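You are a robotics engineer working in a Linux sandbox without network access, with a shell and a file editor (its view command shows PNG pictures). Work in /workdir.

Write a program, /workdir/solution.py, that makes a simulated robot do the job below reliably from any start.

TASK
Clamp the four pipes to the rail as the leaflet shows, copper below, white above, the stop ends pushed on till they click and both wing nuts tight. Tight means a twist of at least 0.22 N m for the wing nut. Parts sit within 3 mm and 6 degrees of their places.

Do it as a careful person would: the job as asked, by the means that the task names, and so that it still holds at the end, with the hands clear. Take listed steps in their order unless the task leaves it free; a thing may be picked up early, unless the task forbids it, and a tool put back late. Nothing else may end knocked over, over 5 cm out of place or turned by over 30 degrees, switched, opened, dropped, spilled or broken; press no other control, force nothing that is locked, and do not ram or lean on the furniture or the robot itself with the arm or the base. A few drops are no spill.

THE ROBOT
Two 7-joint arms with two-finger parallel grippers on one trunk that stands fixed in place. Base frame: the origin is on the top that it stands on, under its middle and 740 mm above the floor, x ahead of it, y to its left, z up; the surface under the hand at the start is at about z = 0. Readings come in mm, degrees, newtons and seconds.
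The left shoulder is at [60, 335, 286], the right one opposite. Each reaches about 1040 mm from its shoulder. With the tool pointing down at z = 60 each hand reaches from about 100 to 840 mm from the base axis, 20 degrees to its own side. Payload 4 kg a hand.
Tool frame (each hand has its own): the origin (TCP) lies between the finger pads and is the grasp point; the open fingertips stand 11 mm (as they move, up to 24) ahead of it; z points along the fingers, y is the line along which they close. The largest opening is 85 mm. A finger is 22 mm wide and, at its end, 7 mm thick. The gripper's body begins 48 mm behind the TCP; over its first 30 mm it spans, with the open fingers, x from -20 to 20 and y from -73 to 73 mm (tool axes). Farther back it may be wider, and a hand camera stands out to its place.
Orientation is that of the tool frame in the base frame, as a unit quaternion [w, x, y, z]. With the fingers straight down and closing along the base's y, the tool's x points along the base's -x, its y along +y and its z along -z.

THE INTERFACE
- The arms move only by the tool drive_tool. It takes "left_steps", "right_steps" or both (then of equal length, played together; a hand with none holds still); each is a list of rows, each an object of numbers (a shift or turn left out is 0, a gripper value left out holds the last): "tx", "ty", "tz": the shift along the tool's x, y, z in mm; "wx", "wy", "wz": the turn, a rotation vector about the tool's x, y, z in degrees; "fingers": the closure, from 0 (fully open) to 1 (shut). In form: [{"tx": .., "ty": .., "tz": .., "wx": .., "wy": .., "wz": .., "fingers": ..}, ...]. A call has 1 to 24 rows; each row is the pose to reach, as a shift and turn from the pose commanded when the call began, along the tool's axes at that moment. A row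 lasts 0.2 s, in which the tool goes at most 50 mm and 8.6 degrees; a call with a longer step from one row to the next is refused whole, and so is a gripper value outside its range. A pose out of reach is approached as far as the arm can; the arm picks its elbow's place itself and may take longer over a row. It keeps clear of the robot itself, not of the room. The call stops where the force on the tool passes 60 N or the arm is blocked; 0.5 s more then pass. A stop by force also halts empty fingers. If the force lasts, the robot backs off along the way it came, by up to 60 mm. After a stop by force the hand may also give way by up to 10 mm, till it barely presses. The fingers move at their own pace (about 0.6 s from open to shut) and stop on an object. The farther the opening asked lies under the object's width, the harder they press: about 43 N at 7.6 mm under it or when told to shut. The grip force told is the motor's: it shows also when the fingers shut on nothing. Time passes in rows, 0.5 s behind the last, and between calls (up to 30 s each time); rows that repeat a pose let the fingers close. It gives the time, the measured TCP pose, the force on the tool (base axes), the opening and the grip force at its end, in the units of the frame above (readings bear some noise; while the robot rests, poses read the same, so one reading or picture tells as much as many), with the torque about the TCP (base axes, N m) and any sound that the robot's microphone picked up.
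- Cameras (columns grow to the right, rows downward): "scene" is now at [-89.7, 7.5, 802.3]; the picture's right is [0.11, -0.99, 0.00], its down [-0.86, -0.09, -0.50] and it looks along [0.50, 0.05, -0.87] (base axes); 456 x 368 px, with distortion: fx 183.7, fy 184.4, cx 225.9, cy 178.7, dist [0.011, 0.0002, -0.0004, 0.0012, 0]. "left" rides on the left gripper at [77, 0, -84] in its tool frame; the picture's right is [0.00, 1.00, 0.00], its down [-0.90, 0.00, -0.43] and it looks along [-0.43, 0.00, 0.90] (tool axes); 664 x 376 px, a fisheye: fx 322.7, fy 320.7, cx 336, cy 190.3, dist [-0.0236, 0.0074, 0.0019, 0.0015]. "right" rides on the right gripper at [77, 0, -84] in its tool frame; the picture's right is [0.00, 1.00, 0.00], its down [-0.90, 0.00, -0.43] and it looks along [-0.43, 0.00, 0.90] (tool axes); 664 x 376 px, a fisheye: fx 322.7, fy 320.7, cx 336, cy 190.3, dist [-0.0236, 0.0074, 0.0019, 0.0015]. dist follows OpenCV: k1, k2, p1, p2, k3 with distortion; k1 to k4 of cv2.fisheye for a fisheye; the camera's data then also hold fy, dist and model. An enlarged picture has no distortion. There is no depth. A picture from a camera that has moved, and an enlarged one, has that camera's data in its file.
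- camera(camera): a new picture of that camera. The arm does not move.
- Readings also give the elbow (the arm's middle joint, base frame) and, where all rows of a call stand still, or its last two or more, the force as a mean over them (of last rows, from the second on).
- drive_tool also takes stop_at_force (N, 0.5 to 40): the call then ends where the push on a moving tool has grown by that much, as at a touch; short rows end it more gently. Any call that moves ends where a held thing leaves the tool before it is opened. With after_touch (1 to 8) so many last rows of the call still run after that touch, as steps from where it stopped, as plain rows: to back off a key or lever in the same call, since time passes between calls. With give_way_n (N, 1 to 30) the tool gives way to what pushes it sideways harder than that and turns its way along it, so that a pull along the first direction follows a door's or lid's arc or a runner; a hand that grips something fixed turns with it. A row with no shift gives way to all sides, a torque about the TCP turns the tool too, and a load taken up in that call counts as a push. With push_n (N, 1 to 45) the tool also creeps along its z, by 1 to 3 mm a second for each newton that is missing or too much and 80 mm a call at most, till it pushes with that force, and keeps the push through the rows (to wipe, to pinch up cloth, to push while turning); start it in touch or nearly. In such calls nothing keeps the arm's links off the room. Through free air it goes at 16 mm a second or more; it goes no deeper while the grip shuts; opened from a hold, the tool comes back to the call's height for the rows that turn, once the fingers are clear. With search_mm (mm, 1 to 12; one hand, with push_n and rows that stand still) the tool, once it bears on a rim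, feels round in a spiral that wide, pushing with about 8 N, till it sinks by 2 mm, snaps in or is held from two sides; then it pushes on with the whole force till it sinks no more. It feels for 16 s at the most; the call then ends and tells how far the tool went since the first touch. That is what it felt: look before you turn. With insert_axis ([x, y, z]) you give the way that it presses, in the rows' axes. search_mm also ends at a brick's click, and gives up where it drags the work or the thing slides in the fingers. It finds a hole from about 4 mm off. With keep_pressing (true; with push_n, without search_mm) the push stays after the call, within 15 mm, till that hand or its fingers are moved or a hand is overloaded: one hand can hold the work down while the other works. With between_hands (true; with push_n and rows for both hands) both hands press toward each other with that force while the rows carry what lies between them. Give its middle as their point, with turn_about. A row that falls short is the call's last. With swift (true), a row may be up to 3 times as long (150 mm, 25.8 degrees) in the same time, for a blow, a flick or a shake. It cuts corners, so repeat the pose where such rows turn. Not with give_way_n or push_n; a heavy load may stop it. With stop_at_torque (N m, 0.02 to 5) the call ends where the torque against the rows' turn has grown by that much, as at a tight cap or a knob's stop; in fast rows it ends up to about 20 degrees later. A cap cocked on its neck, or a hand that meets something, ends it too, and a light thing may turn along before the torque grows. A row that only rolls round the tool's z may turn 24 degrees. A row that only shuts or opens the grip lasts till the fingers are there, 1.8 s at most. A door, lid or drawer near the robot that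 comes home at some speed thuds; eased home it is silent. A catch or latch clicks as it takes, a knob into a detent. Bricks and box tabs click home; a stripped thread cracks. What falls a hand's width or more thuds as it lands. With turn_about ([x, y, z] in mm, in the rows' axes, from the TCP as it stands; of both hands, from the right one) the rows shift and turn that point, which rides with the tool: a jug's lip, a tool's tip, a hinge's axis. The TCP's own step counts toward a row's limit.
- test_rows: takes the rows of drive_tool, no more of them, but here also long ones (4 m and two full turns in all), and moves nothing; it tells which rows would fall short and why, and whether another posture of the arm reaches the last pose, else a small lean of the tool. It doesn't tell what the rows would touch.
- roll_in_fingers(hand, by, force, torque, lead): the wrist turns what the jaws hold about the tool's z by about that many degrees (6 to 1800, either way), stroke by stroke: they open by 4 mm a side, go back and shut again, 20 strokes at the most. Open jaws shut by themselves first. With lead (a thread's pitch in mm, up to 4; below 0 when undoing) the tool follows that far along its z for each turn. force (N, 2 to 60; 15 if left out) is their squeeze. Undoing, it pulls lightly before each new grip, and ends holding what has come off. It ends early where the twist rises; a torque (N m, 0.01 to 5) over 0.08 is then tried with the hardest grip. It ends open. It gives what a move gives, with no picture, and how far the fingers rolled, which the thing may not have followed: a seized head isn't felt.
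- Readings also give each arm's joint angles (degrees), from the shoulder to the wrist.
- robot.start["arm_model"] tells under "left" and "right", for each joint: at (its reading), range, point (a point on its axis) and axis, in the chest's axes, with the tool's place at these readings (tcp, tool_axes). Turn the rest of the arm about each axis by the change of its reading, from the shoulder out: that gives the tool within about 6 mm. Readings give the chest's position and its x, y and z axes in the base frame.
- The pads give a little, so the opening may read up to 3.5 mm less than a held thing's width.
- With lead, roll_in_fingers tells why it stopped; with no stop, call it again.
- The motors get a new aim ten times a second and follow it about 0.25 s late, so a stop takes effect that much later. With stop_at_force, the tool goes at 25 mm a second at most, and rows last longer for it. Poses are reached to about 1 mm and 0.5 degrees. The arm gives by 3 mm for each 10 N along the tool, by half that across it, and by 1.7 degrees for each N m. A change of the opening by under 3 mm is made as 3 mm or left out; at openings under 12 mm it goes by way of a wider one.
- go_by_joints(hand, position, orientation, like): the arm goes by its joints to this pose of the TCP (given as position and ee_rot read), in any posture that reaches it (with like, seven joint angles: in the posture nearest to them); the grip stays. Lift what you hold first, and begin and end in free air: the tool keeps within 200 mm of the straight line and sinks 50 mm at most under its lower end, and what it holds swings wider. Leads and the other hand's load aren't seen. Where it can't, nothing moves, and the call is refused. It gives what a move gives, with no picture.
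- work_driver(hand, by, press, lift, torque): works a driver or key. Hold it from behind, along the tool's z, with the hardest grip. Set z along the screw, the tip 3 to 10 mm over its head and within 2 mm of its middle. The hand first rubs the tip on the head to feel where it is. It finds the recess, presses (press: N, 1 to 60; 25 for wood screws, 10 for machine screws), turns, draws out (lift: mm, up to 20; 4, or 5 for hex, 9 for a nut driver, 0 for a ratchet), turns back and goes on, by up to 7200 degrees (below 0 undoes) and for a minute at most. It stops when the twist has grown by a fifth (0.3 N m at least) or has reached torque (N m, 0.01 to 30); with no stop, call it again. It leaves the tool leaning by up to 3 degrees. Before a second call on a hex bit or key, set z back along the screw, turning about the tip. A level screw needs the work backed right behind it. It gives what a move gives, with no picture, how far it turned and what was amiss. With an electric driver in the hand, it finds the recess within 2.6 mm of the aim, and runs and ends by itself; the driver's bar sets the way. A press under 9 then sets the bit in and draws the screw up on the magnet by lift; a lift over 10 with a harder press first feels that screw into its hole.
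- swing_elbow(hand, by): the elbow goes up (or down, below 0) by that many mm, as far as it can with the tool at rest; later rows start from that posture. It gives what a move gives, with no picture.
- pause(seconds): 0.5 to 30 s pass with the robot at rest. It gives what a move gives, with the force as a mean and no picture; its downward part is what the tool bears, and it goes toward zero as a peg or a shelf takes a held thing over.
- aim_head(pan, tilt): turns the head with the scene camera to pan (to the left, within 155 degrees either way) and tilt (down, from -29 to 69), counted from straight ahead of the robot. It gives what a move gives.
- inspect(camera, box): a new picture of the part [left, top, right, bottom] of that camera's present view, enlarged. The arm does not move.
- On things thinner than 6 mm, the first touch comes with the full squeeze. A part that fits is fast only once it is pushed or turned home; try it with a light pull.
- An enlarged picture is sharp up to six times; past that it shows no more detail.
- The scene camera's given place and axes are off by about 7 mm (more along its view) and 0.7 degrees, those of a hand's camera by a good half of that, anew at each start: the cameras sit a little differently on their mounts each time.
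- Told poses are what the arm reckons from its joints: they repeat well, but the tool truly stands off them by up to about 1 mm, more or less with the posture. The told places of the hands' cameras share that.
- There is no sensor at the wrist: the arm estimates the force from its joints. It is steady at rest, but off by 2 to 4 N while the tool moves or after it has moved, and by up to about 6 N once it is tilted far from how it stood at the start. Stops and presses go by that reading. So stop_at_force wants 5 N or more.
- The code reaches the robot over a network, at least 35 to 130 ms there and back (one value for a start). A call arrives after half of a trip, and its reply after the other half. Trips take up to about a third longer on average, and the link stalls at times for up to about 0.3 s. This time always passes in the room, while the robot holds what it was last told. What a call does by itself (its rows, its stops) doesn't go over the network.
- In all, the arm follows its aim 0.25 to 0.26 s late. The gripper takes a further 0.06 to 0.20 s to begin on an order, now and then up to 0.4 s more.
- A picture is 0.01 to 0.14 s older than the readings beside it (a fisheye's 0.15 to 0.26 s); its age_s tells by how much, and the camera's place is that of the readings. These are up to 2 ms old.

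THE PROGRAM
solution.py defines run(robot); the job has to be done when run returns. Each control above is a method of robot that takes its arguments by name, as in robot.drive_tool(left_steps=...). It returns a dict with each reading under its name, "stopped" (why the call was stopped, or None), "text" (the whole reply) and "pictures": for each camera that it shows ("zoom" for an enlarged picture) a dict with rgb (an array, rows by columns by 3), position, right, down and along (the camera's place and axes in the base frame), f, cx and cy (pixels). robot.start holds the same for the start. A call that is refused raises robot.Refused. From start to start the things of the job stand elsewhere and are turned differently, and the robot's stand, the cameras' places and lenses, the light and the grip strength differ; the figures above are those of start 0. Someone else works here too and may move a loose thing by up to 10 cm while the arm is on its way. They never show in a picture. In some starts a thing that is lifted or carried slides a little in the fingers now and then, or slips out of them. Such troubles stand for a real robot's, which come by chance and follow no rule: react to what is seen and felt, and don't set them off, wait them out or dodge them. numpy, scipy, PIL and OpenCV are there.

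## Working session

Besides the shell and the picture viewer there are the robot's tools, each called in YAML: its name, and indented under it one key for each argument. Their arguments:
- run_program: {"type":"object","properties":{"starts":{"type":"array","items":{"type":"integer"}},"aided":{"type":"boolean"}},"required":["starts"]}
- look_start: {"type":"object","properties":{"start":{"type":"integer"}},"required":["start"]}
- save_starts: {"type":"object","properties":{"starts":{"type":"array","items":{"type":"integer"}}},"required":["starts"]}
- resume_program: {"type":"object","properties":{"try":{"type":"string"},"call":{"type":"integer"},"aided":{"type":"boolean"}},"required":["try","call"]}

Start 0 reads:
time_s: 0.0
left_position: [422.1, 182.6, 325.6]
left_ee_rot: [0.0, 0.0, 1.0, 0.0]
left_wrist_force: [0.0, 0.0, 0.0]
left_moment: [0.0, 0.0, 0.0]
left_width: 85.2
left_grip_force: 0.1
left_joint angles: [-3.3, 14.0, -32.5, 89.3, 7.6, 78.9, 150.1]
left_elbow: [158.0, 341.8, 695.0]
right_position: [350.0, -138.6, 376.3]
right_ee_rot: [0.0, 0.0, 1.0, 0.0]
right_wrist_force: [0.0, 0.0, 0.0]
right_moment: [0.0, 0.0, 0.0]
right_width: 85.2
right_grip_force: 0.0
right_joint angles: [12.4, 5.6, -23.4, 88.3, 2.3, 86.5, 144.2]
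right_elbow: [98.9, -327.1, 704.7]
chest position: [0.1, -0.2, 285.8]
chest axes: [[1.0, 0.0002, 0.0], [-0.0002, 1.0, 0.0], [0.0, 0.0, 1.0]]
head pan, tilt: [6.1, 60.0]
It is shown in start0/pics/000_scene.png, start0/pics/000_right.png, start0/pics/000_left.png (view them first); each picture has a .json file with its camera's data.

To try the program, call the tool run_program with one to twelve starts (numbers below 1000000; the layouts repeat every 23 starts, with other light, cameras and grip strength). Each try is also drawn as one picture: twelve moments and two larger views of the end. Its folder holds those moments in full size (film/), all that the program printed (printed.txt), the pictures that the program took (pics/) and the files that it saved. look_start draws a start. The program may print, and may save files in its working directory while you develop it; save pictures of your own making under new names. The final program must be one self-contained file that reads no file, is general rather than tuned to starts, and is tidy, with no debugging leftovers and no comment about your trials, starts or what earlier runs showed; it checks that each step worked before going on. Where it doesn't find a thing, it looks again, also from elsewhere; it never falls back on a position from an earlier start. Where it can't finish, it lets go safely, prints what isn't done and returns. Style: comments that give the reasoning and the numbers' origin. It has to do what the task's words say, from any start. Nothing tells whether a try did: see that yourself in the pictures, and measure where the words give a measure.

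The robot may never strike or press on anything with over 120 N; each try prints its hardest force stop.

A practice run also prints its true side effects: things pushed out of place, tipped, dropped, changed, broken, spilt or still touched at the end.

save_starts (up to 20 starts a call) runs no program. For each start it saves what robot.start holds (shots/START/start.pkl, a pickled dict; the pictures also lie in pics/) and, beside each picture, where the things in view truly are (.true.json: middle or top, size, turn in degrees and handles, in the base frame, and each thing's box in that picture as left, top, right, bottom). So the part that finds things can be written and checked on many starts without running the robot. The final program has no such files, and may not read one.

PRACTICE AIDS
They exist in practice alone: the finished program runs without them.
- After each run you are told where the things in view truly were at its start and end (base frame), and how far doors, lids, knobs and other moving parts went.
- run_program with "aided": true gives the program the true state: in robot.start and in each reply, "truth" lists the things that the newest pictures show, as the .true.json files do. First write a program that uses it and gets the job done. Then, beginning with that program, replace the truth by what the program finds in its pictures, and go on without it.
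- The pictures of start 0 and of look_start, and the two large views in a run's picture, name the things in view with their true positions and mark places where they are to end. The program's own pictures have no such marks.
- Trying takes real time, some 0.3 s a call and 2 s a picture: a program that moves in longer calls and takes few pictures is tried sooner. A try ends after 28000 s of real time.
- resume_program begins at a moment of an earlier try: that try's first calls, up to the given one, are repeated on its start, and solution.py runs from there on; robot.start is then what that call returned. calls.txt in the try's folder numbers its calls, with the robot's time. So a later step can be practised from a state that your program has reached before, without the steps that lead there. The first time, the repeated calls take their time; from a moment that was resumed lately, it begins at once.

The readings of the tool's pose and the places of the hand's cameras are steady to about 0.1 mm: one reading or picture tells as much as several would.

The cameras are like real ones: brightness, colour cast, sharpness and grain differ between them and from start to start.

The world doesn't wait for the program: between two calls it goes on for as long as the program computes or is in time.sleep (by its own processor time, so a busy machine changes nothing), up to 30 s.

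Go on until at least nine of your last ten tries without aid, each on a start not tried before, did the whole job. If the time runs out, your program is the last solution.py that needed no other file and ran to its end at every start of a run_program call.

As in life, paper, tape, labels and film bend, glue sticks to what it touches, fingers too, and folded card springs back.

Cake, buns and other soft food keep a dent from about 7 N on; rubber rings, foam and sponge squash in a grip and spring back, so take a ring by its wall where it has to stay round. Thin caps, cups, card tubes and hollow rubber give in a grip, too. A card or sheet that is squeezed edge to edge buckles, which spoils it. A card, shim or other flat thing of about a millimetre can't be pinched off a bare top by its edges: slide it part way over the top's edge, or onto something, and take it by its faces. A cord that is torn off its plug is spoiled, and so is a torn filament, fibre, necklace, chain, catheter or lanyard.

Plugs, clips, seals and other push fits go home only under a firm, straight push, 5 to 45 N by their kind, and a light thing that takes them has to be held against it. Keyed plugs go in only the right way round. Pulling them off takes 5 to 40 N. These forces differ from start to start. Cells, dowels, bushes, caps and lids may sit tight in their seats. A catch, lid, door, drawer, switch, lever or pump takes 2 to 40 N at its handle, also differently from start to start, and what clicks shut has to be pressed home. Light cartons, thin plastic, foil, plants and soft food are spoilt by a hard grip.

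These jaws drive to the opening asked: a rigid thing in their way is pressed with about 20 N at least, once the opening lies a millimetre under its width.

```bash
cd /workdir; ls -laR . | head -50; cat start0/pics/*.json; nproc; free -g; python3 -c "import cv2, scipy, numpy; print(cv2.__version__, scipy.__version__, numpy.__version__)"
```

```text
.:
total 16
drwxr-xr-x  4 agent agent 4096 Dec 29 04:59 .
drwxr-xr-x 22 root  root  4096 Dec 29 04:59 ..
drwxr-xr-x  2 agent agent 4096 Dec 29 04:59 pics
drwxr-xr-x  3 agent agent 4096 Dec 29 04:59 start0

./pics:
total 8
drwxr-xr-x 2 agent agent 4096 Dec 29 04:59 .
drwxr-xr-x 4 agent agent 4096 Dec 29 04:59 ..

./start0:
total 12
drwxr-xr-x 3 agent agent 4096 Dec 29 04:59 .
drwxr-xr-x 4 agent agent 4096 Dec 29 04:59 ..
drwxr-xr-x 2 agent agent 4096 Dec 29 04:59 pics

./start0/pics:
total 1100
drwxr-xr-x 2 agent agent   4096 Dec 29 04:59 .
drwxr-xr-x 3 agent agent   4096 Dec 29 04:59 ..
-rw-r--r-- 1 agent agent    269 Jan  1  1970 000_left.json
-rw-r--r-- 1 agent agent 407200 Jan  1  1970 000_left.png
-rw-r--r-- 1 agent agent    271 Jan  1  1970 000_right.json
-rw-r--r-- 1 agent agent 396646 Jan  1  1970 000_right.png
-rw-r--r-- 1 agent agent    269 Jan  1  1970 000_scene.json
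-rw-r--r-- 1 agent agent 295011 Jan  1  1970 000_scene.png
{"position": [345.2, 182.2, 409.8], "right": [-0.0004, 1.0, -0.0001], "down": [0.9027, 0.0005, 0.4302], "along": [0.4302, 0.0001, -0.9027], "f": 322.7, "cx": 336.0, "cy": 190.3, "fy": 320.7, "dist": [-0.0236, 0.0074, 0.0019, 0.0015], "model": "fisheye", "age_s": 0.199}{"position": [272.1, -137.5, 461.2], "right": [-0.0012, 1.0, -0.0016], "down": [0.9024, 0.0017, 0.4307], "along": [0.4307, -0.0008, -0.9024], "f": 322.7, "cx": 336.0, "cy": 190.3, "fy": 320.7, "dist": [-0.0236, 0.0074, 0.0019, 0.0015], "model": "fisheye", "age_s": 0.233}{"position": [-89.7, 7.5, 802.3], "right": [0.1062, -0.9943, 0.0], "down": [-0.8613, -0.092, -0.4997], "along": [0.4969, 0.0531, -0.8662], "f": 183.7, "cx": 225.9, "cy": 178.7, "fy": 184.4, "dist": [0.011, 0.0002, -0.0004, 0.0012, 0], "model": "radial", "age_s": 0.141}2
               total        used        free      shared  buff/cache   available
Mem:               3           0           3           0           0           3
Swap:              0           0           0
4.12.0 1.16.1 2.3.5
```

View /workdir/start0/pics/000_scene.png

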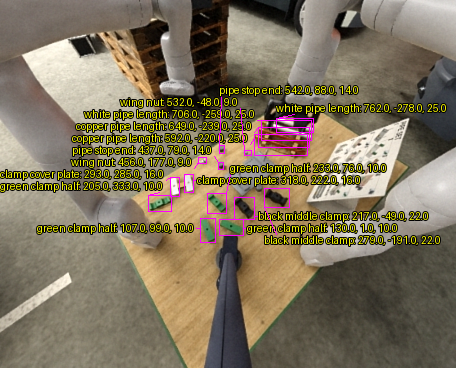

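View /workdir/start0/pics/000_right.png

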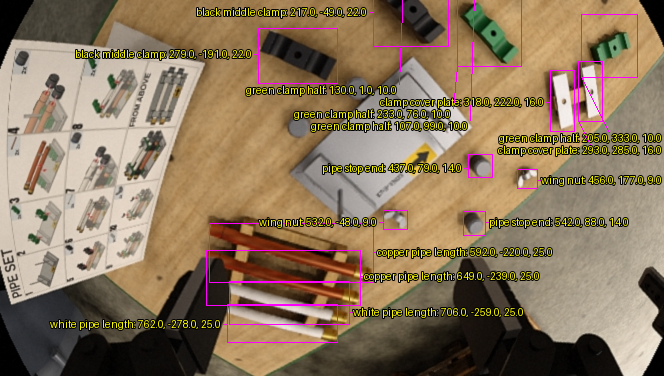

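View /workdir/start0/pics/000_left.png

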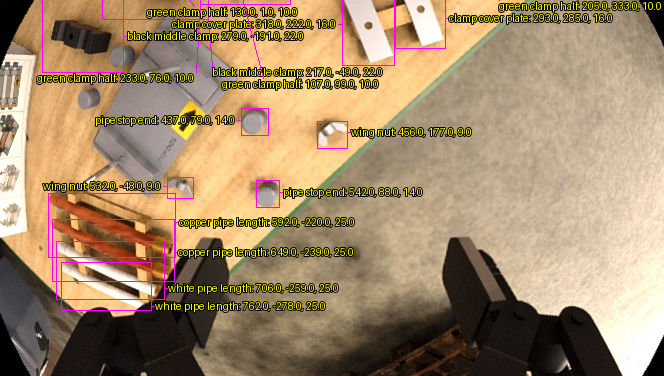

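save_starts:
  starts: [0,1,2,3,4,5,6,7,8,9,10,11,12,13,14,15,16,17,18,19]

```text
shots/0: start.pkl, pics/000_scene.true.json, pics/000_right.true.json, pics/000_left.true.json
shots/1: start.pkl, pics/000_scene.true.json, pics/000_right.true.json, pics/000_left.true.json
shots/2: start.pkl, pics/000_scene.true.json, pics/000_right.true.json, pics/000_left.true.json
shots/3: start.pkl, pics/000_scene.true.json, pics/000_right.true.json, pics/000_left.true.json
shots/4: start.pkl, pics/000_scene.true.json, pics/000_right.true.json, pics/000_left.true.json
shots/5: start.pkl, pics/000_scene.true.json, pics/000_right.true.json, pics/000_left.true.json
shots/6: start.pkl, pics/000_scene.true.json, pics/000_right.true.json, pics/000_left.true.json
shots/7: start.pkl, pics/000_scene.true.json, pics/000_right.true.json, pics/000_left.true.json
shots/8: start.pkl, pics/000_scene.true.json, pics/000_right.true.json, pics/000_left.true.json
shots/9: start.pkl, pics/000_scene.true.json, pics/000_right.true.json, pics/000_left.true.json
shots/10: start.pkl, pics/000_scene.true.json, pics/000_right.true.json, pics/000_left.true.json
shots/11: start.pkl, pics/000_scene.true.json, pics/000_right.true.json, pics/000_left.true.json
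shots/12: start.pkl, pics/000_scene.true.json, pics/000_right.true.json, pics/000_left.true.json
shots/13: start.pkl, pics/000_scene.true.json, pics/000_right.true.json, pics/000_left.true.json
shots/14: start.pkl, pics/000_scene.true.json, pics/000_right.true.json, pics/000_left.true.json
shots/15: start.pkl, pics/000_scene.true.json, pics/000_right.true.json, pics/000_left.true.json
shots/16: start.pkl, pics/000_scene.true.json, pics/000_right.true.json, pics/000_left.true.json
shots/17: start.pkl, pics/000_scene.true.json, pics/000_right.true.json, pics/000_left.true.json
shots/18: start.pkl, pics/000_scene.true.json, pics/000_right.true.json, pics/000_left.true.json
shots/19: start.pkl, pics/000_scene.true.json, pics/000_right.true.json, pics/000_left.true.json
```

save_starts:
  starts: [20,21,22]

```text
shots/20: start.pkl, pics/000_scene.true.json, pics/000_right.true.json, pics/000_left.true.json
shots/21: start.pkl, pics/000_scene.true.json, pics/000_right.true.json, pics/000_left.true.json
shots/22: start.pkl, pics/000_scene.true.json, pics/000_right.true.json, pics/000_left.true.json
```

```bash
cd /workdir; cat shots/0/pics/000_scene.true.json; echo; ls shots/0/pics; python3 -c "
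import pickle
s=pickle.load(open('shots/0/start.pkl','rb'))
for k,v in s.items():
    if k=='pictures':
        for c,p in v.items(): print(c,{a:(b.shape if a=='rgb' else b) for a,b in p.items()})
    else: print(k,v)
"; pip list 2>/dev/null
```

```text
{"time_s": 0.0, "things": [{"name": "green clamp half", "centre": [205.0, 333.0, 10.0], "size": [30.0, 94.0, 20.0], "yaw": 32.0, "tilt": 0, "foot_top_z": [0.0, 20.0], "box": [148, 195, 171, 211]}, {"name": "black middle clamp", "centre": [217.0, -49.0, 22.0], "size": [30.0, 94.0, 44.0], "yaw": 135.0, "tilt": 0, "foot_top_z": [0.0, 44.0], "box": [234, 197, 254, 219]}, {"name": "green clamp half", "centre": [130.0, 1.0, 10.0], "size": [30.0, 94.0, 20.0], "yaw": 160.0, "tilt": 180, "foot_top_z": [0.0, 20.0], "box": [219, 219, 243, 235]}, {"name": "clamp cover plate", "centre": [318.0, 222.0, 16.0], "size": [30.0, 90.0, 4.0], "yaw": 112.0, "tilt": 0, "foot_top_z": [14.0, 18.0], "box": [184, 174, 193, 192]}, {"name": "green clamp half", "centre": [233.0, 76.0, 10.0], "size": [30.0, 94.0, 20.0], "yaw": 139.0, "tilt": 0, "foot_top_z": [0.0, 20.0], "box": [207, 193, 226, 213]}, {"name": "black middle clamp", "centre": [279.0, -191.0, 22.0], "size": [30.0, 94.0, 44.0], "yaw": 153.0, "tilt": 0, "foot_top_z": [0.0, 44.0], "box": [264, 188, 289, 207]}, {"name": "green clamp half", "centre": [107.0, 99.0, 10.0], "size": [30.0, 94.0, 20.0], "yaw": 121.0, "tilt": 180, "foot_top_z": [0.0, 20.0], "box": [200, 218, 215, 242]}, {"name": "clamp cover plate", "centre": [293.0, 285.0, 16.0], "size": [30.0, 90.0, 4.0], "yaw": 112.0, "tilt": 0, "foot_top_z": [14.0, 18.0], "box": [170, 177, 179, 196]}, {"name": "copper pipe length", "centre": [592.0, -220.0, 25.0], "size": [27.0, 27.0, 280.0], "yaw": 161.0, "tilt": 90, "foot_top_z": [10.0, 40.0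], "box": [254, 134, 307, 155]}, {"name": "copper pipe length", "centre": [649.0, -239.0, 25.0], "size": [27.0, 27.0, 280.0], "yaw": 161.0, "tilt": 90, "foot_top_z": [10.0, 40.0], "box": [258, 127, 309, 147]}, {"name": "white pipe length", "centre": [706.0, -259.0, 25.0], "size": [27.0, 27.0, 280.0], "yaw": 161.0, "tilt": 90, "foot_top_z": [10.0, 40.0], "box": [261, 120, 311, 140]}, {"name": "white pipe length", "centre": [762.0, -278.0, 25.0], "size": [27.0, 27.0, 280.0], "yaw": 161.0, "tilt": 90, "foot_top_z": [10.0, 40.0], "box": [276, 118, 313, 132]}, {"name": "wing nut", "centre": [456.0, 177.0, 9.0], "size": [42.0, 18.0, 22.0], "yaw": 128.0, "tilt": 90, "foot_top_z": [0.0, 18.0], "box": [198, 157, 206, 163]}, {"name": "wing nut", "centre": [532.0, -48.0, 9.0], "size": [42.0, 18.0, 22.0], "yaw": 58.0, "tilt": 90, "foot_top_z": [0.0, 18.0], "box": [244, 150, 251, 155]}, {"name": "pipe stop end", "centre": [437.0, 79.0, 14.0], "size": [30.0, 30.0, 28.0], "yaw": -179.0, "tilt": 0, "foot_top_z": [0.0, 28.0], "box": [218, 162, 223, 169]}, {"name": "pipe stop end", "centre": [542.0, 88.0, 14.0], "size": [30.0, 30.0, 28.0], "yaw": 120.0, "tilt": 0, "foot_top_z": [0.0, 28.0], "box": [219, 145, 224, 153]}]}
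000_left.json
000_left.png
000_left.true.json
000_right.json
000_right.png
000_right.true.json
000_scene.json
000_scene.png
000_scene.true.json
stopped None
text time_s: 0.0
left_position: [422.1, 182.6, 325.6]
left_ee_rot: [0.0, 0.0, 1.0, 0.0]
left_wrist_force: [0.0, 0.0, 0.0]
left_moment: [0.0, 0.0, 0.0]
left_width: 85.2
left_grip_force: 0.1
left_joint angles: [-3.3, 14.0, -32.5, 89.3, 7.6, 78.9, 150.1]
left_elbow: [158.0, 341.8, 695.0]
right_position: [350.0, -138.6, 376.3]
right_ee_rot: [0.0, 0.0, 1.0, 0.0]
right_wrist_force: [0.0, 0.0, 0.0]
right_moment: [0.0, 0.0, 0.0]
right_width: 85.2
right_grip_force: 0.0
right_joint angles: [12.4, 5.6, -23.4, 88.3, 2.3, 86.5, 144.2]
right_elbow: [98.9, -327.1, 704.7]
chest position: [0.1, -0.2, 285.8]
chest axes: [[1.0, 0.0002, 0.0], [-0.0002, 1.0, 0.0], [0.0, 0.0, 1.0]]
head pan, tilt: [6.1, 60.0]
time_s 0.0
left_position [422.1, 182.6, 325.6]
left_ee_rot [0.0, 0.0, 1.0, 0.0]
left_wrist_force [0.0, 0.0, 0.0]
left_moment [0.0, 0.0, 0.0]
left_width 85.2
left_grip_force 0.1
left_joint angles [-3.3, 14.0, -32.5, 89.3, 7.6, 78.9, 150.1]
left_elbow [158.0, 341.8, 695.0]
right_position [350.0, -138.6, 376.3]
right_ee_rot [0.0, 0.0, 1.0, 0.0]
right_wrist_force [0.0, 0.0, 0.0]
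right_moment [0.0, 0.0, 0.0]
right_width 85.2
right_grip_force 0.0
right_joint angles [12.4, 5.6, -23.4, 88.3, 2.3, 86.5, 144.2]
right_elbow [98.9, -327.1, 704.7]
chest position [0.1, -0.2, 285.8]
chest axes [[1.0, 0.0002, 0.0], [-0.0002, 1.0, 0.0], [0.0, 0.0, 1.0]]
head pan, tilt [6.1, 60.0]
scene {'position': array([-89.7,   7.5, 802.3]), 'right': array([ 0.1062, -0.9943,  0.    ]), 'down': array([-0.8613, -0.092 , -0.4997]), 'along': array([ 0.4969,  0.0531, -0.8662]), 'f': 183.7, 'cx': 225.9, 'cy': 178.7, 'fy': 184.4, 'dist': array([ 0.011 ,  0.0002, -0.0004,  0.0012,  0.    ]), 'model': 'radial', 'age_s': 0.141, 'rgb': (368, 456, 3)}
right {'position': array([ 272.1, -137.5,  461.2]), 'right': array([-0.0012,  1.    , -0.0016]), 'down': array([0.9024, 0.0017, 0.4307]), 'along': array([ 4.307e-01, -8.000e-04, -9.024e-01]), 'f': 322.7, 'cx': 336.0, 'cy': 190.3, 'fy': 320.7, 'dist': array([-0.0236,  0.0074,  0.0019,  0.0015]), 'model': 'fisheye', 'age_s': 0.233, 'rgb': (376, 664, 3)}
left {'position': array([345.2, 182.2, 409.8]), 'right': array([-4.e-04,  1.e+00, -1.e-04]), 'down': array([9.027e-01, 5.000e-04, 4.302e-01]), 'along': array([ 4.302e-01,  1.000e-04, -9.027e-01]), 'f': 322.7, 'cx': 336.0, 'cy': 190.3, 'fy': 320.7, 'dist': array([-0.0236,  0.0074,  0.0019,  0.0015]), 'model': 'fisheye', 'age_s': 0.199, 'rgb': (376, 664, 3)}
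arm_model {'left': {'at': [-3.27, 13.99, -32.52, 89.34, 7.65, 78.9, 150.08], 'range': [[-175.0, 175.0], [-126.0, 126.0], [-175.0, 175.0], [2.0, 145.0], [-175.0, 175.0], [-117.0, 117.0], [-175.0, 175.0]], 'point': [[60.0, 330.0, -128.3], [59.7, 335.4, 0.0], [110.1, 344.6, 204.2], [157.9, 342.0, 409.1], [332.1, 234.4, 369.8], [422.1, 182.3, 349.4], [422.0, 182.3, 181.9]], 'axis': [[0.0, 0.0, -1.0], [-0.0571, 0.9984, 0.0], [0.2414, 0.0138, 0.9703], [0.4726, 0.8717, -0.13], [0.8503, -0.4897, -0.1927], [0.4992, 0.8665, 0.0007], [0.0002, 0.0007, -1.0]], 'slides': [False, False, False, False, False, False, False], 'tcp': [422.1, 182.4, 39.9], 'tool_axes': [[-1.0, 0.0006, -0.0002], [0.0006, 1.0, 0.0007], [0.0002, 0.0007, -1.0]]}, 'right': {'at': [12.38, 5.62, -23.37, 88.34, 2.28, 86.5, 144.23], 'range': [[-175.0, 175.0], [-126.0, 126.0], [-175.0, 175.0], [2.0, 145.0], [-175.0, 175.0], [-117.0, 117.0], [-175.0, 175.0]], 'point': [[60.0, -330.0, -128.3], [61.2, -335.2, 0.0], [82.6, -337.1, 209.4], [99.0, -327.5, 419.0], [264.1, -200.6, 406.6], [349.7, -138.6, 400.1], [349.7, -138.6, 232.7]], 'axis': [[0.0, 0.0, 1.0], [-0.2145, 0.9767, 0.0], [-0.0956, -0.021, -0.9952], [-0.5825, 0.8119, 0.0388], [-0.8097, -0.5837, 0.061], [-0.5849, 0.8111, -0.0008], [-0.0006, 0.0006, 1.0]], 'slides': [False, False, False, False, False, False, False], 'tcp': [349.8, -138.7, 90.6], 'tool_axes': [[-1.0, -0.0005, -0.0006], [-0.0005, 1.0, -0.0006], [0.0006, -0.0006, -1.0]]}}
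```

```bash
cd /workdir; python3 -c "
import pickle, numpy as np, cv2
from PIL import Image
ims=[]
for i in range(23):
    s=pickle.load(open(f'shots/{i}/start.pkl','rb'))
    im=s['pictures']['scene']['rgb'].copy()
    print(i, im.shape, s['left_position'], s['right_position'], s['head pan, tilt'], s['pictures']['scene']['position'],s['pictures']['scene']['f'], s['pictures']['left']['f'],s['pictures']['left']['rgb'].shape, s['chest position'])
    im=cv2.resize(im,(456,368))
    cv2.putText(im,str(i),(5,25),0,1,(255,0,0),2)
    ims.append(im)
ims.append(np.zeros_like(ims[0]))
for k in range(2):
    rows=[np.hstack(ims[k*12+r*4:k*12+r*4+4]) for r in range(3)]
    Image.fromarray(np.vstack(rows)).save(f'pics/scenes{k}.png')
"
```

```text
0 (368, 456, 3) [422.1, 182.6, 325.6] [350.0, -138.6, 376.3] [6.1, 60.0] [-89.7   7.5 802.3] 183.7 322.7 (376, 664, 3) [0.1, -0.2, 285.8]
1 (368, 456, 3) [356.0, 121.4, 397.3] [492.6, -230.1, 297.0] [1.8, 65.3] [-96.2   2.  796.1] 232.4 322.7 (376, 664, 3) [0.0, 0.2, 285.8]
2 (368, 456, 3) [542.7, 40.7, 348.0] [435.4, -451.0, 358.6] [-6.2, 59.9] [-89.5  -7.7 802.4] 175.2 322.7 (376, 664, 3) [0.1, 0.1, 285.8]
3 (368, 456, 3) [361.7, 102.6, 363.3] [471.8, -269.7, 340.9] [-9.6, 68.8] [-101.9   -9.8  792.4] 203.5 322.7 (376, 664, 3) [0.1, 0.0, 285.8]
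4 (368, 456, 3) [419.5, 189.6, 362.0] [341.4, -157.7, 396.0] [-4.7, 61.7] [-91.6  -5.7 800.3] 225.9 322.7 (376, 664, 3) [0.1, -0.1, 285.8]
5 (368, 456, 3) [429.0, 165.3, 290.8] [478.8, -256.9, 300.2] [3.6, 60.9] [-90.5   4.3 801.2] 180.0 322.7 (376, 664, 3) [-0.0, 0.1, 285.8]
6 (368, 456, 3) [428.5, 167.0, 293.2] [406.3, -216.4, 374.7] [-17.8, 60.6] [-93.4 -21.4 801.5] 222.0 322.7 (376, 664, 3) [0.1, -0.1, 285.9]
7 (368, 456, 3) [458.9, 34.1, 384.9] [446.6, -362.2, 316.6] [-10.8, 63.6] [-95.1 -12.4 798.1] 224.4 322.7 (376, 664, 3) [-0.1, -0.0, 285.5]
8 (368, 456, 3) [441.7, 128.6, 322.7] [485.9, -242.7, 318.1] [0.8, 53.6] [-81.6   1.1 810.7] 176.1 322.7 (376, 664, 3) [-0.0, -0.1, 285.7]
9 (368, 456, 3) [431.1, 159.3, 364.1] [317.5, -201.0, 391.1] [-8.6, 59.1] [-89.  -10.8 803.5] 175.6 322.7 (376, 664, 3) [-0.0, -0.0, 285.8]
10 (368, 456, 3) [542.2, 29.6, 304.0] [413.7, -352.7, 314.7] [-14.1, 62.6] [-94.6 -16.4 799.2] 193.5 322.7 (376, 664, 3) [0.1, -0.1, 285.6]
11 (368, 456, 3) [432.0, 156.9, 366.1] [334.7, -171.9, 368.2] [-6.6, 62.2] [-92.5  -7.9 799.6] 189.5 322.7 (376, 664, 3) [0.0, -0.2, 285.8]
12 (368, 456, 3) [343.9, 153.7, 366.0] [361.5, -104.3, 381.9] [3.2, 60.6] [-90.2   3.9 801.6] 175.8 322.7 (376, 664, 3) [-0.0, 0.0, 285.8]
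13 (368, 456, 3) [429.5, 165.5, 303.1] [390.7, -242.7, 360.7] [4.5, 60.7] [-90.3   5.5 801.4] 237.6 322.7 (376, 664, 3) [-0.0, -0.0, 285.7]
14 (368, 456, 3) [355.5, 122.7, 374.8] [474.4, -265.8, 314.1] [-1.8, 61.4] [-91.1  -2.2 800.5] 194.9 322.7 (376, 664, 3) [0.0, -0.0, 285.9]
15 (368, 456, 3) [430.9, 160.4, 359.7] [505.8, -307.6, 304.1] [-7.2, 63.3] [-94.   -8.4 798.3] 199.9 322.7 (376, 664, 3) [0.1, -0.1, 285.8]
16 (368, 456, 3) [361.4, 104.5, 362.9] [415.1, -197.7, 375.7] [10.3, 59.8] [-90.2  12.7 802.5] 227.3 322.7 (376, 664, 3) [0.0, 0.1, 285.7]
17 (368, 456, 3) [362.3, 100.9, 366.3] [536.0, -367.3, 295.5] [-17.8, 64.3] [-98.1 -19.9 797.2] 184.0 322.7 (376, 664, 3) [-0.1, -0.1, 286.0]
18 (368, 456, 3) [542.9, 24.8, 321.6] [357.8, -289.5, 397.2] [-10.8, 66.1] [-98.5 -11.8 795.1] 172.2 322.7 (376, 664, 3) [-0.0, -0.2, 285.8]
19 (368, 456, 3) [456.8, 47.7, 368.4] [372.4, -269.4, 398.0] [-3.1, 58.9] [-88.   -3.9 803.6] 177.3 322.7 (376, 664, 3) [-0.1, 0.0, 285.8]
20 (368, 456, 3) [350.1, 137.6, 384.8] [433.8, -153.1, 329.6] [-2.6, 60.2] [-89.6  -3.2 802. ] 228.9 322.7 (376, 664, 3) [0.0, -0.0, 285.6]
21 (368, 456, 3) [436.2, 148.3, 336.4] [322.5, -192.9, 383.1] [0.3, 60.3] [-8.960e+01  3.000e-01  8.019e+02] 179.2 322.7 (376, 664, 3) [0.0, 0.2, 285.8]
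22 (368, 456, 3) [364.3, 94.2, 367.5] [317.3, -201.5, 387.8] [-5.6, 60.4] [-90.1  -6.9 801.8] 182.2 322.7 (376, 664, 3) [0.0, -0.1, 285.8]
```

View /workdir/pics/scenes0.png

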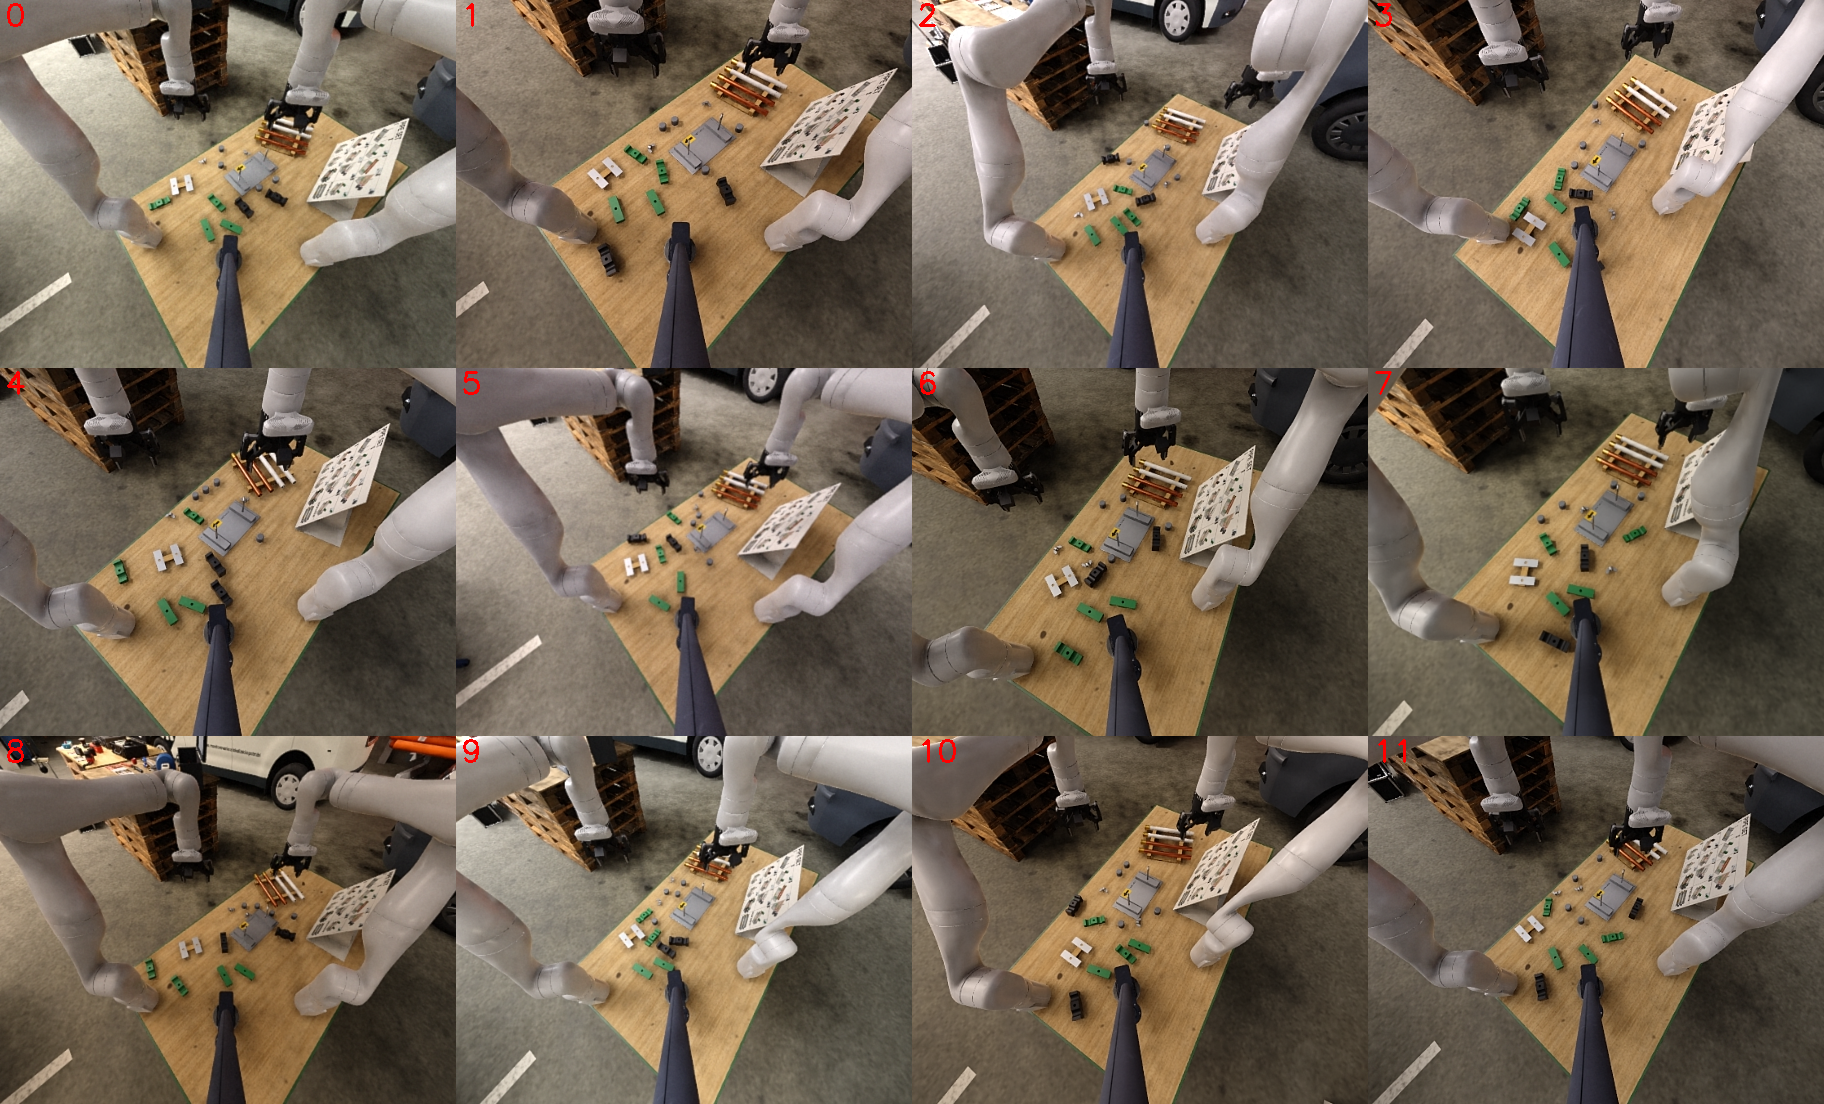

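View /workdir/pics/scenes1.png

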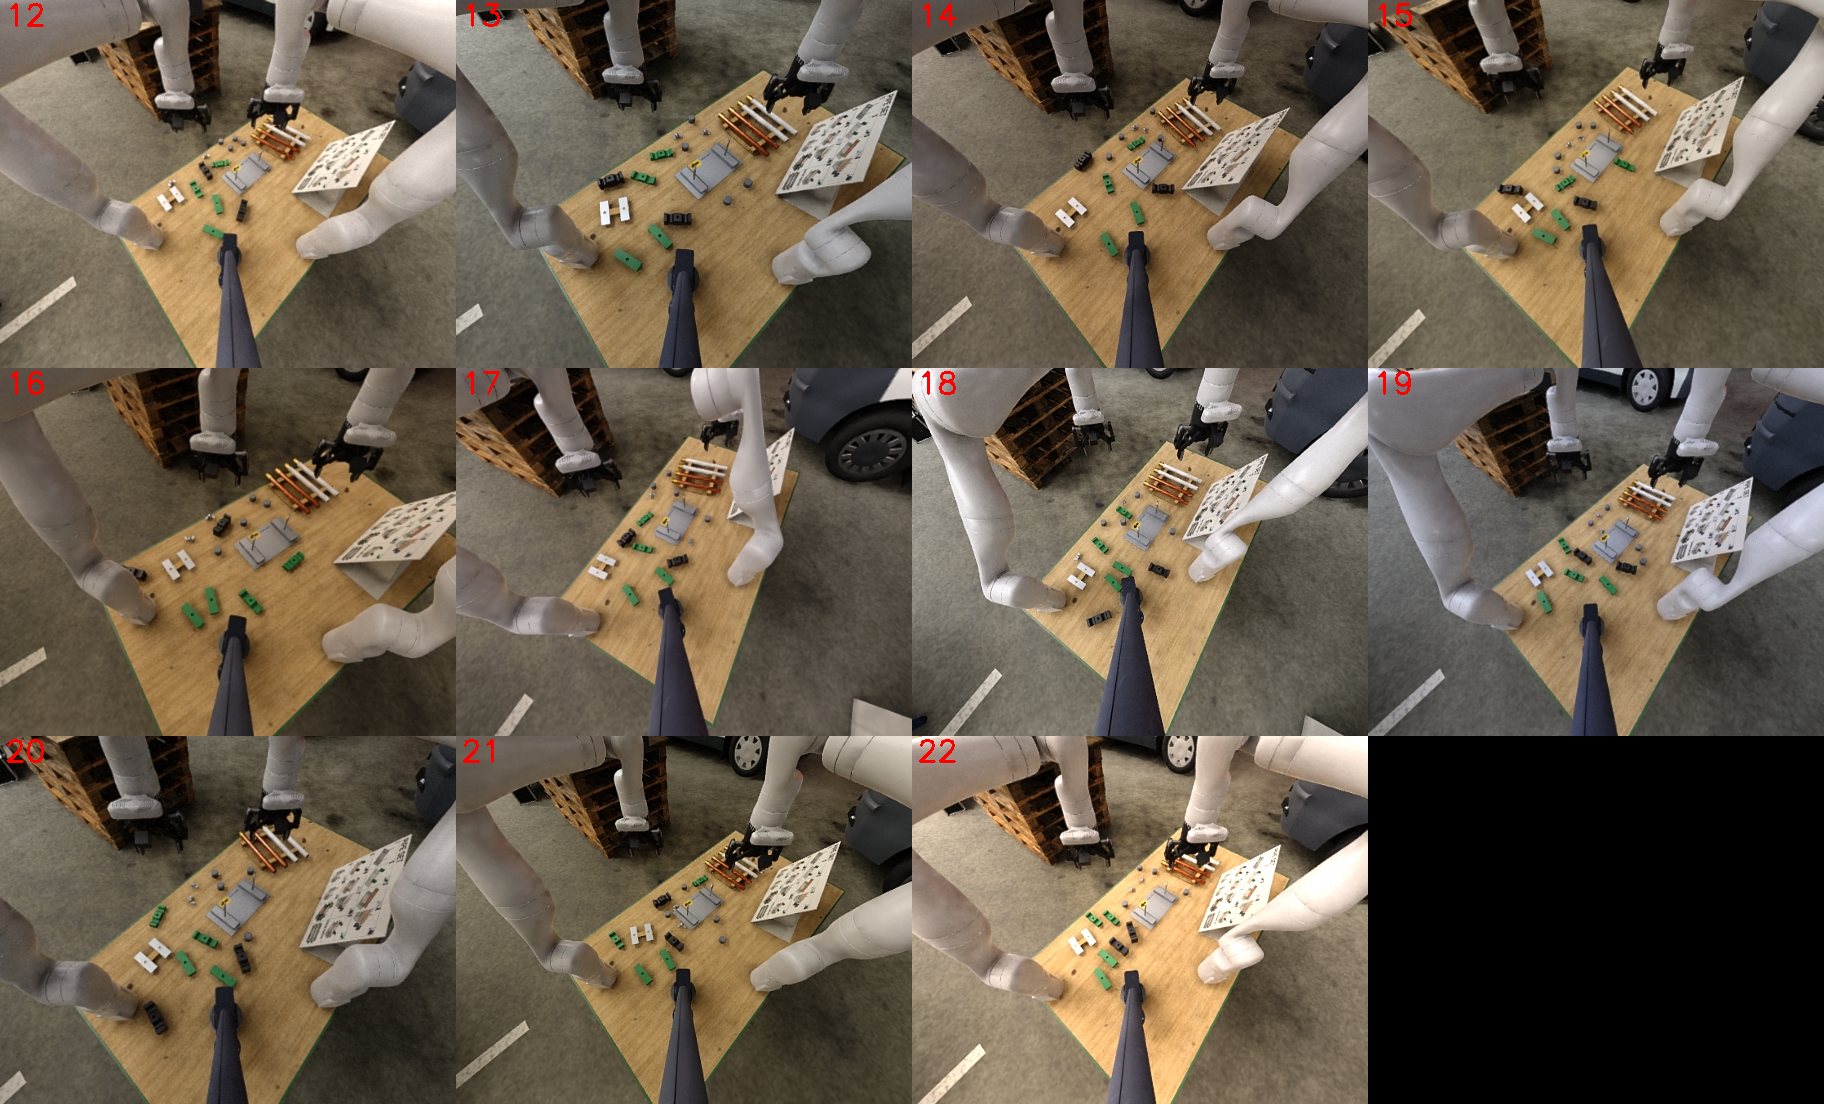

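```bash
cd /workdir; cat > truthlib.py <<'E'
import json, numpy as np
def truth(i):
    out=[]
    for c in ('scene','right','left'):
        for t in json.load(open(f'/workdir/shots/{i}/pics/000_{c}.true.json'))['things']:
            if not any(t['name']==o['name'] and t['centre']==o['centre'] for o in out): out.append(t)
    return out
E
python3 -c "
from truthlib import *
import collections
for i in range(23):
    T=truth(i)
    print('---',i,len(T))
    d=collections.defaultdict(list)
    for t in T: d[t['name']].append('(%d,%d,%d y%d t%d)'%(*t['centre'],t['yaw'],t['tilt']))
    for k in sorted(d): print('  ',k[:12],' '.join(d[k]))
print({(t['name'],tuple(t['size'])) for i in range(23) for t in truth(i)})
" | head -120
```

```text
--- 0 16
   black middle (217,-49,22 y135 t0) (279,-191,22 y153 t0)
   clamp cover  (318,222,16 y112 t0) (293,285,16 y112 t0)
   copper pipe  (592,-220,25 y161 t90) (649,-239,25 y161 t90)
   green clamp  (205,333,10 y32 t0) (130,1,10 y160 t180) (233,76,10 y139 t0) (107,99,10 y121 t180)
   pipe stop en (437,79,14 y-179 t0) (542,88,14 y120 t0)
   white pipe l (706,-259,25 y161 t90) (762,-278,25 y161 t90)
   wing nut (456,177,9 y128 t90) (532,-48,9 y58 t90)
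--- 1 16
   black middle (211,-157,22 y112 t0) (-34,225,22 y-61 t0)
   clamp cover  (296,264,16 y138 t0) (245,310,16 y138 t0)
   copper pipe  (642,-230,25 y146 t90) (691,-263,25 y146 t90)
   green clamp  (285,78,10 y-74 t0) (164,93,10 y121 t180) (355,185,10 y145 t0) (133,227,10 y116 t180)
   pipe stop en (495,-226,14 y-176 t0) (520,40,14 y-95 t0)
   white pipe l (741,-297,25 y146 t90) (790,-331,25 y146 t90)
   wing nut (619,-93,9 y-104 t90) (388,128,9 y-19 t90)
--- 2 16
   black middle (235,-81,22 y-169 t0) (495,77,22 y9 t0)
   clamp cover  (279,124,16 y109 t0) (257,188,16 y109 t0)
   copper pipe  (643,-301,25 y147 t90) (693,-335,25 y147 t90)
   green clamp  (162,-9,10 y128 t0) (128,52,10 y127 t180) (306,24,10 y159 t0) (100,170,10 y122 t180)
   pipe stop en (548,-250,14 y134 t0) (757,-155,14 y8 t0)
   white pipe l (743,-368,25 y147 t90) (793,-401,25 y147 t90)
   wing nut (315,-201,9 y-51 t90) (197,236,9 y-93 t90)
--- 3 16
   black middle (144,-6,22 y-15 t0) (-141,0,22 y-157 t0)
   clamp cover  (70,184,16 y139 t0) (18,228,16 y139 t0)
   copper pipe  (491,-287,25 y126 t90) (527,-335,25 y126 t90)
   green clamp  (228,73,10 y-108 t0) (128,100,10 y130 t180) (130,241,10 y51 t0) (-64,106,10 y121 t180)
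   pipe stop en (589,-141,14 y-130 t0) (335,-311,14 y22 t0)
   white pipe l (562,-384,25 y126 t90) (597,-432,25 y126 t90)
   wing nut (48,-115,9 y-174 t90) (489,-131,9 y-117 t90)
--- 4 16
   black middle (243,-5,22 y122 t0) (129,-19,22 y-58 t0)
   clamp cover  (301,143,16 y107 t0) (281,208,16 y107 t0)
   copper pipe  (687,-178,25 y110 t90) (707,-235,25 y110 t90)
   green clamp  (251,354,10 y-68 t0) (102,87,10 y154 t180) (480,72,10 y-43 t0) (86,173,10 y121 t180)
   pipe stop en (585,62,14 y43 t0) (347,-194,14 y116 t0)
   white pipe l (727,-291,25 y110 t90) (747,-348,25 y110 t90)
   wing nut (551,-158,9 y89 t90) (490,172,9 y-107 t90)
--- 5 16
   black middle (356,82,22 y-47 t0) (372,270,22 y-171 t0)
   clamp cover  (243,219,16 y112 t0) (218,283,16 y112 t0)
   copper pipe  (675,-241,25 y154 t90) (729,-268,25 y154 t90)
   green clamp  (522,95,10 y-42 t0) (162,35,10 y94 t180) (296,142,10 y112 t0) (62,120,10 y154 t180)
   pipe stop en (491,-12,14 y73 t0) (267,-99,14 y11 t0)
   white pipe l (783,-295,25 y154 t90) (837,-321,25 y154 t90)
   wing nut (606,-24,9 y163 t90) (335,-35,9 y29 t90)
--- 6 16
   black middle (263,28,22 y-143 t0) (342,-245,22 y-113 t0)
   clamp cover  (292,123,16 y105 t0) (274,189,16 y105 t0)
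   copper pipe  (577,-300,25 y135 t90) (620,-343,25 y135 t90)
   green clamp  (30,174,10 y-47 t0) (131,-40,10 y151 t180) (420,61,10 y-47 t0) (135,80,10 y135 t180)
   pipe stop en (388,-320,14 y57 t0) (314,-46,14 y114 t0)
   white pipe l (662,-385,25 y135 t90) (704,-428,25 y135 t90)
   wing nut (426,153,9 y-45 t90) (325,51,9 y102 t90)
--- 7 16
   black middle (240,-35,22 y81 t0) (-26,102,22 y-34 t0)
   clamp cover  (262,182,16 y166 t0) (196,199,16 y166 t0)
   copper pipe  (629,-273,25 y137 t90) (672,-314,25 y137 t90)
   green clamp  (310,-248,10 y-161 t0) (121,-2,10 y157 t180) (329,96,10 y-68 t0) (93,83,10 y126 t180)
   pipe stop en (485,-322,14 y-37 t0) (568,-219,14 y-84 t0)
   white pipe l (716,-355,25 y137 t90) (759,-397,25 y137 t90)
   wing nut (463,-69,9 y-63 t90) (180,-124,9 y-86 t90)
--- 8 16
   black middle (374,-298,22 y157 t0) (320,15,22 y-83 t0)
   clamp cover  (307,149,16 y112 t0) (282,212,16 y112 t0)
   copper pipe  (685,-233,25 y110 t90) (706,-289,25 y110 t90)
   green clamp  (187,349,10 y-64 t0) (181,-82,10 y147 t180) (116,204,10 y-47 t0) (161,9,10 y121 t180)
   pipe stop en (566,-174,14 y-49 t0) (513,-252,14 y-143 t0)
   white pipe l (727,-345,25 y110 t90) (748,-402,25 y110 t90)
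   wing nut (541,-23,9 y84 t90) (500,-117,9 y-65 t90)
--- 9 16
   black middle (224,-42,22 y-14 t0) (190,24,22 y-43 t0)
   clamp cover  (310,155,16 y123 t0) (273,212,16 y123 t0)
   copper pipe  (641,-266,25 y144 t90) (690,-301,25 y144 t90)
   green clamp  (269,83,10 y47 t0) (127,42,10 y147 t180) (400,119,10 y-141 t0) (114,139,10 y141 t180)
   pipe stop en (509,-76,14 y-118 t0) (535,-15,14 y-125 t0)
   white pipe l (739,-336,25 y144 t90) (787,-371,25 y144 t90)
   wing nut (624,-58,9 y173 t90) (474,34,9 y-173 t90)
--- 10 16
   black middle (-8,188,22 y93 t0) (413,157,22 y56 t0)
   clamp cover  (218,146,16 y133 t0) (172,196,16 y133 t0)
   copper pipe  (616,-340,25 y155 t90) (670,-366,25 y155 t90)
   green clamp  (318,81,10 y-180 t0) (158,-89,10 y143 t180) (137,-26,10 y-54 t0) (94,92,10 y148 t180)
   pipe stop en (557,-81,14 y7 t0) (600,-129,14 y16 t0)
   white pipe l (724,-391,25 y155 t90) (779,-417,25 y155 t90)
   wing nut (266,-112,9 y-20 t90) (473,13,9 y-116 t90)
--- 11 16
   black middle (322,-248,22 y-125 t0) (29,186,22 y99 t0)
   clamp cover  (303,217,16 y128 t0) (261,271,16 y128 t0)
   copper pipe  (656,-261,25 y123 t90) (688,-311,25 y123 t90)
   green clamp  (386,163,10 y-99 t0) (135,-5,10 y126 t180) (199,-119,10 y-176 t0) (136,131,10 y112 t180)
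   pipe stop en (660,-123,14 y-3 t0) (369,65,14 y-137 t0)
   white pipe l (721,-361,25 y123 t90) (754,-411,25 y123 t90)
   wing nut (464,118,9 y95 t90) (476,8,9 y109 t90)
--- 12 16
   black middle (399,139,22 y-54 t0) (196,-51,22 y76 t0)
   clamp cover  (264,263,16 y132 t0) (218,314,16 y132 t0)
   copper pipe  (580,-217,25 y145 t90) (629,-252,25 y145 t90)
   green clamp  (458,67,10 y14 t0) (227,65,10 y109 t180) (299,175,10 y125 t0) (98,72,10 y160 t180)
   pipe stop en (638,-8,14 y-30 t0) (605,-58,14 y22 t0)
   white pipe l (678,-286,25 y145 t90) (727,-321,25 y145 t90)
   wing nut (504,150,9 y-65 t90) (327,304,9 y-40 t90)
--- 13 16
   black middle (327,295,22 y-155 t0) (193,32,22 y4 t0)
   clamp cover  (221,226,16 y107 t0) (200,291,16 y107 t0)
   copper pipe  (589,-214,25 y133 t90) (630,-258,25 y133 t90)
   green clamp  (470,121,10 y-161 t0) (132,87,10 y139 t180) (355,178,10 y165 t0) (49,183,10 y154 t180)
   pipe stop en (512,25,14 y39 t0) (359,-224,14 y-28 t0)
   white pipe l (670,-302,25 y133 t90) (711,-346,25 y133 t90)
   wing nut (598,-59,9 y-76 t90) (570,63,9 y-62 t90)
--- 14 16
   black middle (272,-125,22 y-5 t0) (434,240,22 y-124 t0)
   clamp cover  (210,245,16 y137 t0) (160,291,16 y137 t0)
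   copper pipe  (612,-227,25 y123 t90) (645,-277,25 y123 t90)
   green clamp  (316,119,10 y108 t0) (172,-7,10 y108 t180) (535,-16,10 y36 t0) (49,106,10 y123 t180)
   pipe stop en (564,-143,14 y-68 t0) (754,-116,14 y98 t0)
   white pipe l (678,-327,25 y123 t90) (711,-377,25 y123 t90)
   wing nut (624,-68,9 y-31 t90) (644,-11,9 y-52 t90)Exception ignored on flushing sys.stdout:
BrokenPipeError: [Errno 32] Broken pipe
```

```bash
cd /workdir; cat > explib.py <<'E'
import numpy as np, cv2, pickle, time
from scipy.spatial.transform import Rotation as Rot
def quat2R(q): return Rot.from_quat([q[1],q[2],q[3],q[0]]).as_matrix()
def R2quat(R):
    x,y,z,w=Rot.from_matrix(R).as_quat(); return [float(w),float(x),float(y),float(z)]
def Rz(d): return Rot.from_euler('z',d,degrees=True).as_matrix()
DOWN=np.diag([-1.,1.,-1.])
def down(yaw): return Rz(yaw)@DOWN
class X:
    def __init__(s,robot): s.r=robot; s.last=robot.start; s.n=0
    def pose(s,h): return np.array(s.last[h+'_position']),quat2R(s.last[h+'_ee_rot'])
    def rows(s,h,p,R,step=45.,turn=8.,fingers=None):
        p0,R0=s.pose(h)
        d=R0.T@(np.array(p)-p0); w=Rot.from_matrix(R0.T@R).as_rotvec(degrees=True)
        n=max(1,int(np.ceil(max(np.linalg.norm(d)/step,np.linalg.norm(w)/turn))))
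        out=[]
        for i in range(1,min(n,24)+1):
            f=i/n
            r=dict(tx=d[0]*f,ty=d[1]*f,tz=d[2]*f,wx=w[0]*f,wy=w[1]*f,wz=w[2]*f)
            r={k:float(v) for k,v in r.items()}
            if fingers is not None: r['fingers']=fingers
            out.append(r)
        return out,n>24
    def move(s,h,p,R,step=45.,turn=8.,fingers=None,**kw):
        while True:
            rows,more=s.rows(h,p,R,step,turn,fingers)
            s.last=s.r.drive_tool(**{h+'_steps':rows},**kw)
            if s.last['stopped']: print('STOP',s.last['stopped'])
            if not more or s.last['stopped']: break
        return s.last
    def keep(s,name,pic):
        pickle.dump(pic,open(name+'.pkl','wb')); cv2.imwrite(name+'.png',pic['rgb'][:,:,::-1])
    def cam(s,h,name):
        r=s.r.camera(camera=h); s.keep(name,r['pictures'][h]); return r
    def zoom(s,h,box,name):
        r=s.r.inspect(camera=h,box=box); s.keep(name,r['pictures']['zoom']); return r
E
cat > mk.sh <<'E'
#!/bin/bash
cat explib.py $1 > solution.py
E
chmod +x mk.sh
cat > e1.py <<'E'
def run(robot):
    x=X(robot)
    print(robot.start.keys())
    print([m for m in dir(robot) if not m.startswith('__')])
    t=time.time()
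    r=x.zoom('right',[0,20,220,310],'leaf0'); print(r['text'], time.time()-t)
    print({k:(v.shape if k=='rgb' else v) for k,v in r['pictures']['zoom'].items()})
    r=x.zoom('right',[280,50,460,230],'rail0')
    r=x.zoom('scene',[300,110,420,220],'leaf1')
    t=time.time()
    r=x.move('right',[420,-250,330],down(-120))
    print(r['text'],r.keys(),r['pictures'].keys(), time.time()-t)
    t=time.time()
    r=x.cam('right','r1'); print(r['text'], time.time()-t)
    r=x.zoom('right',[130,0,530,300],'leaf2')
    print(r.get('truth'))
E
./mk.sh e1.py
```

```text
(no output)
```

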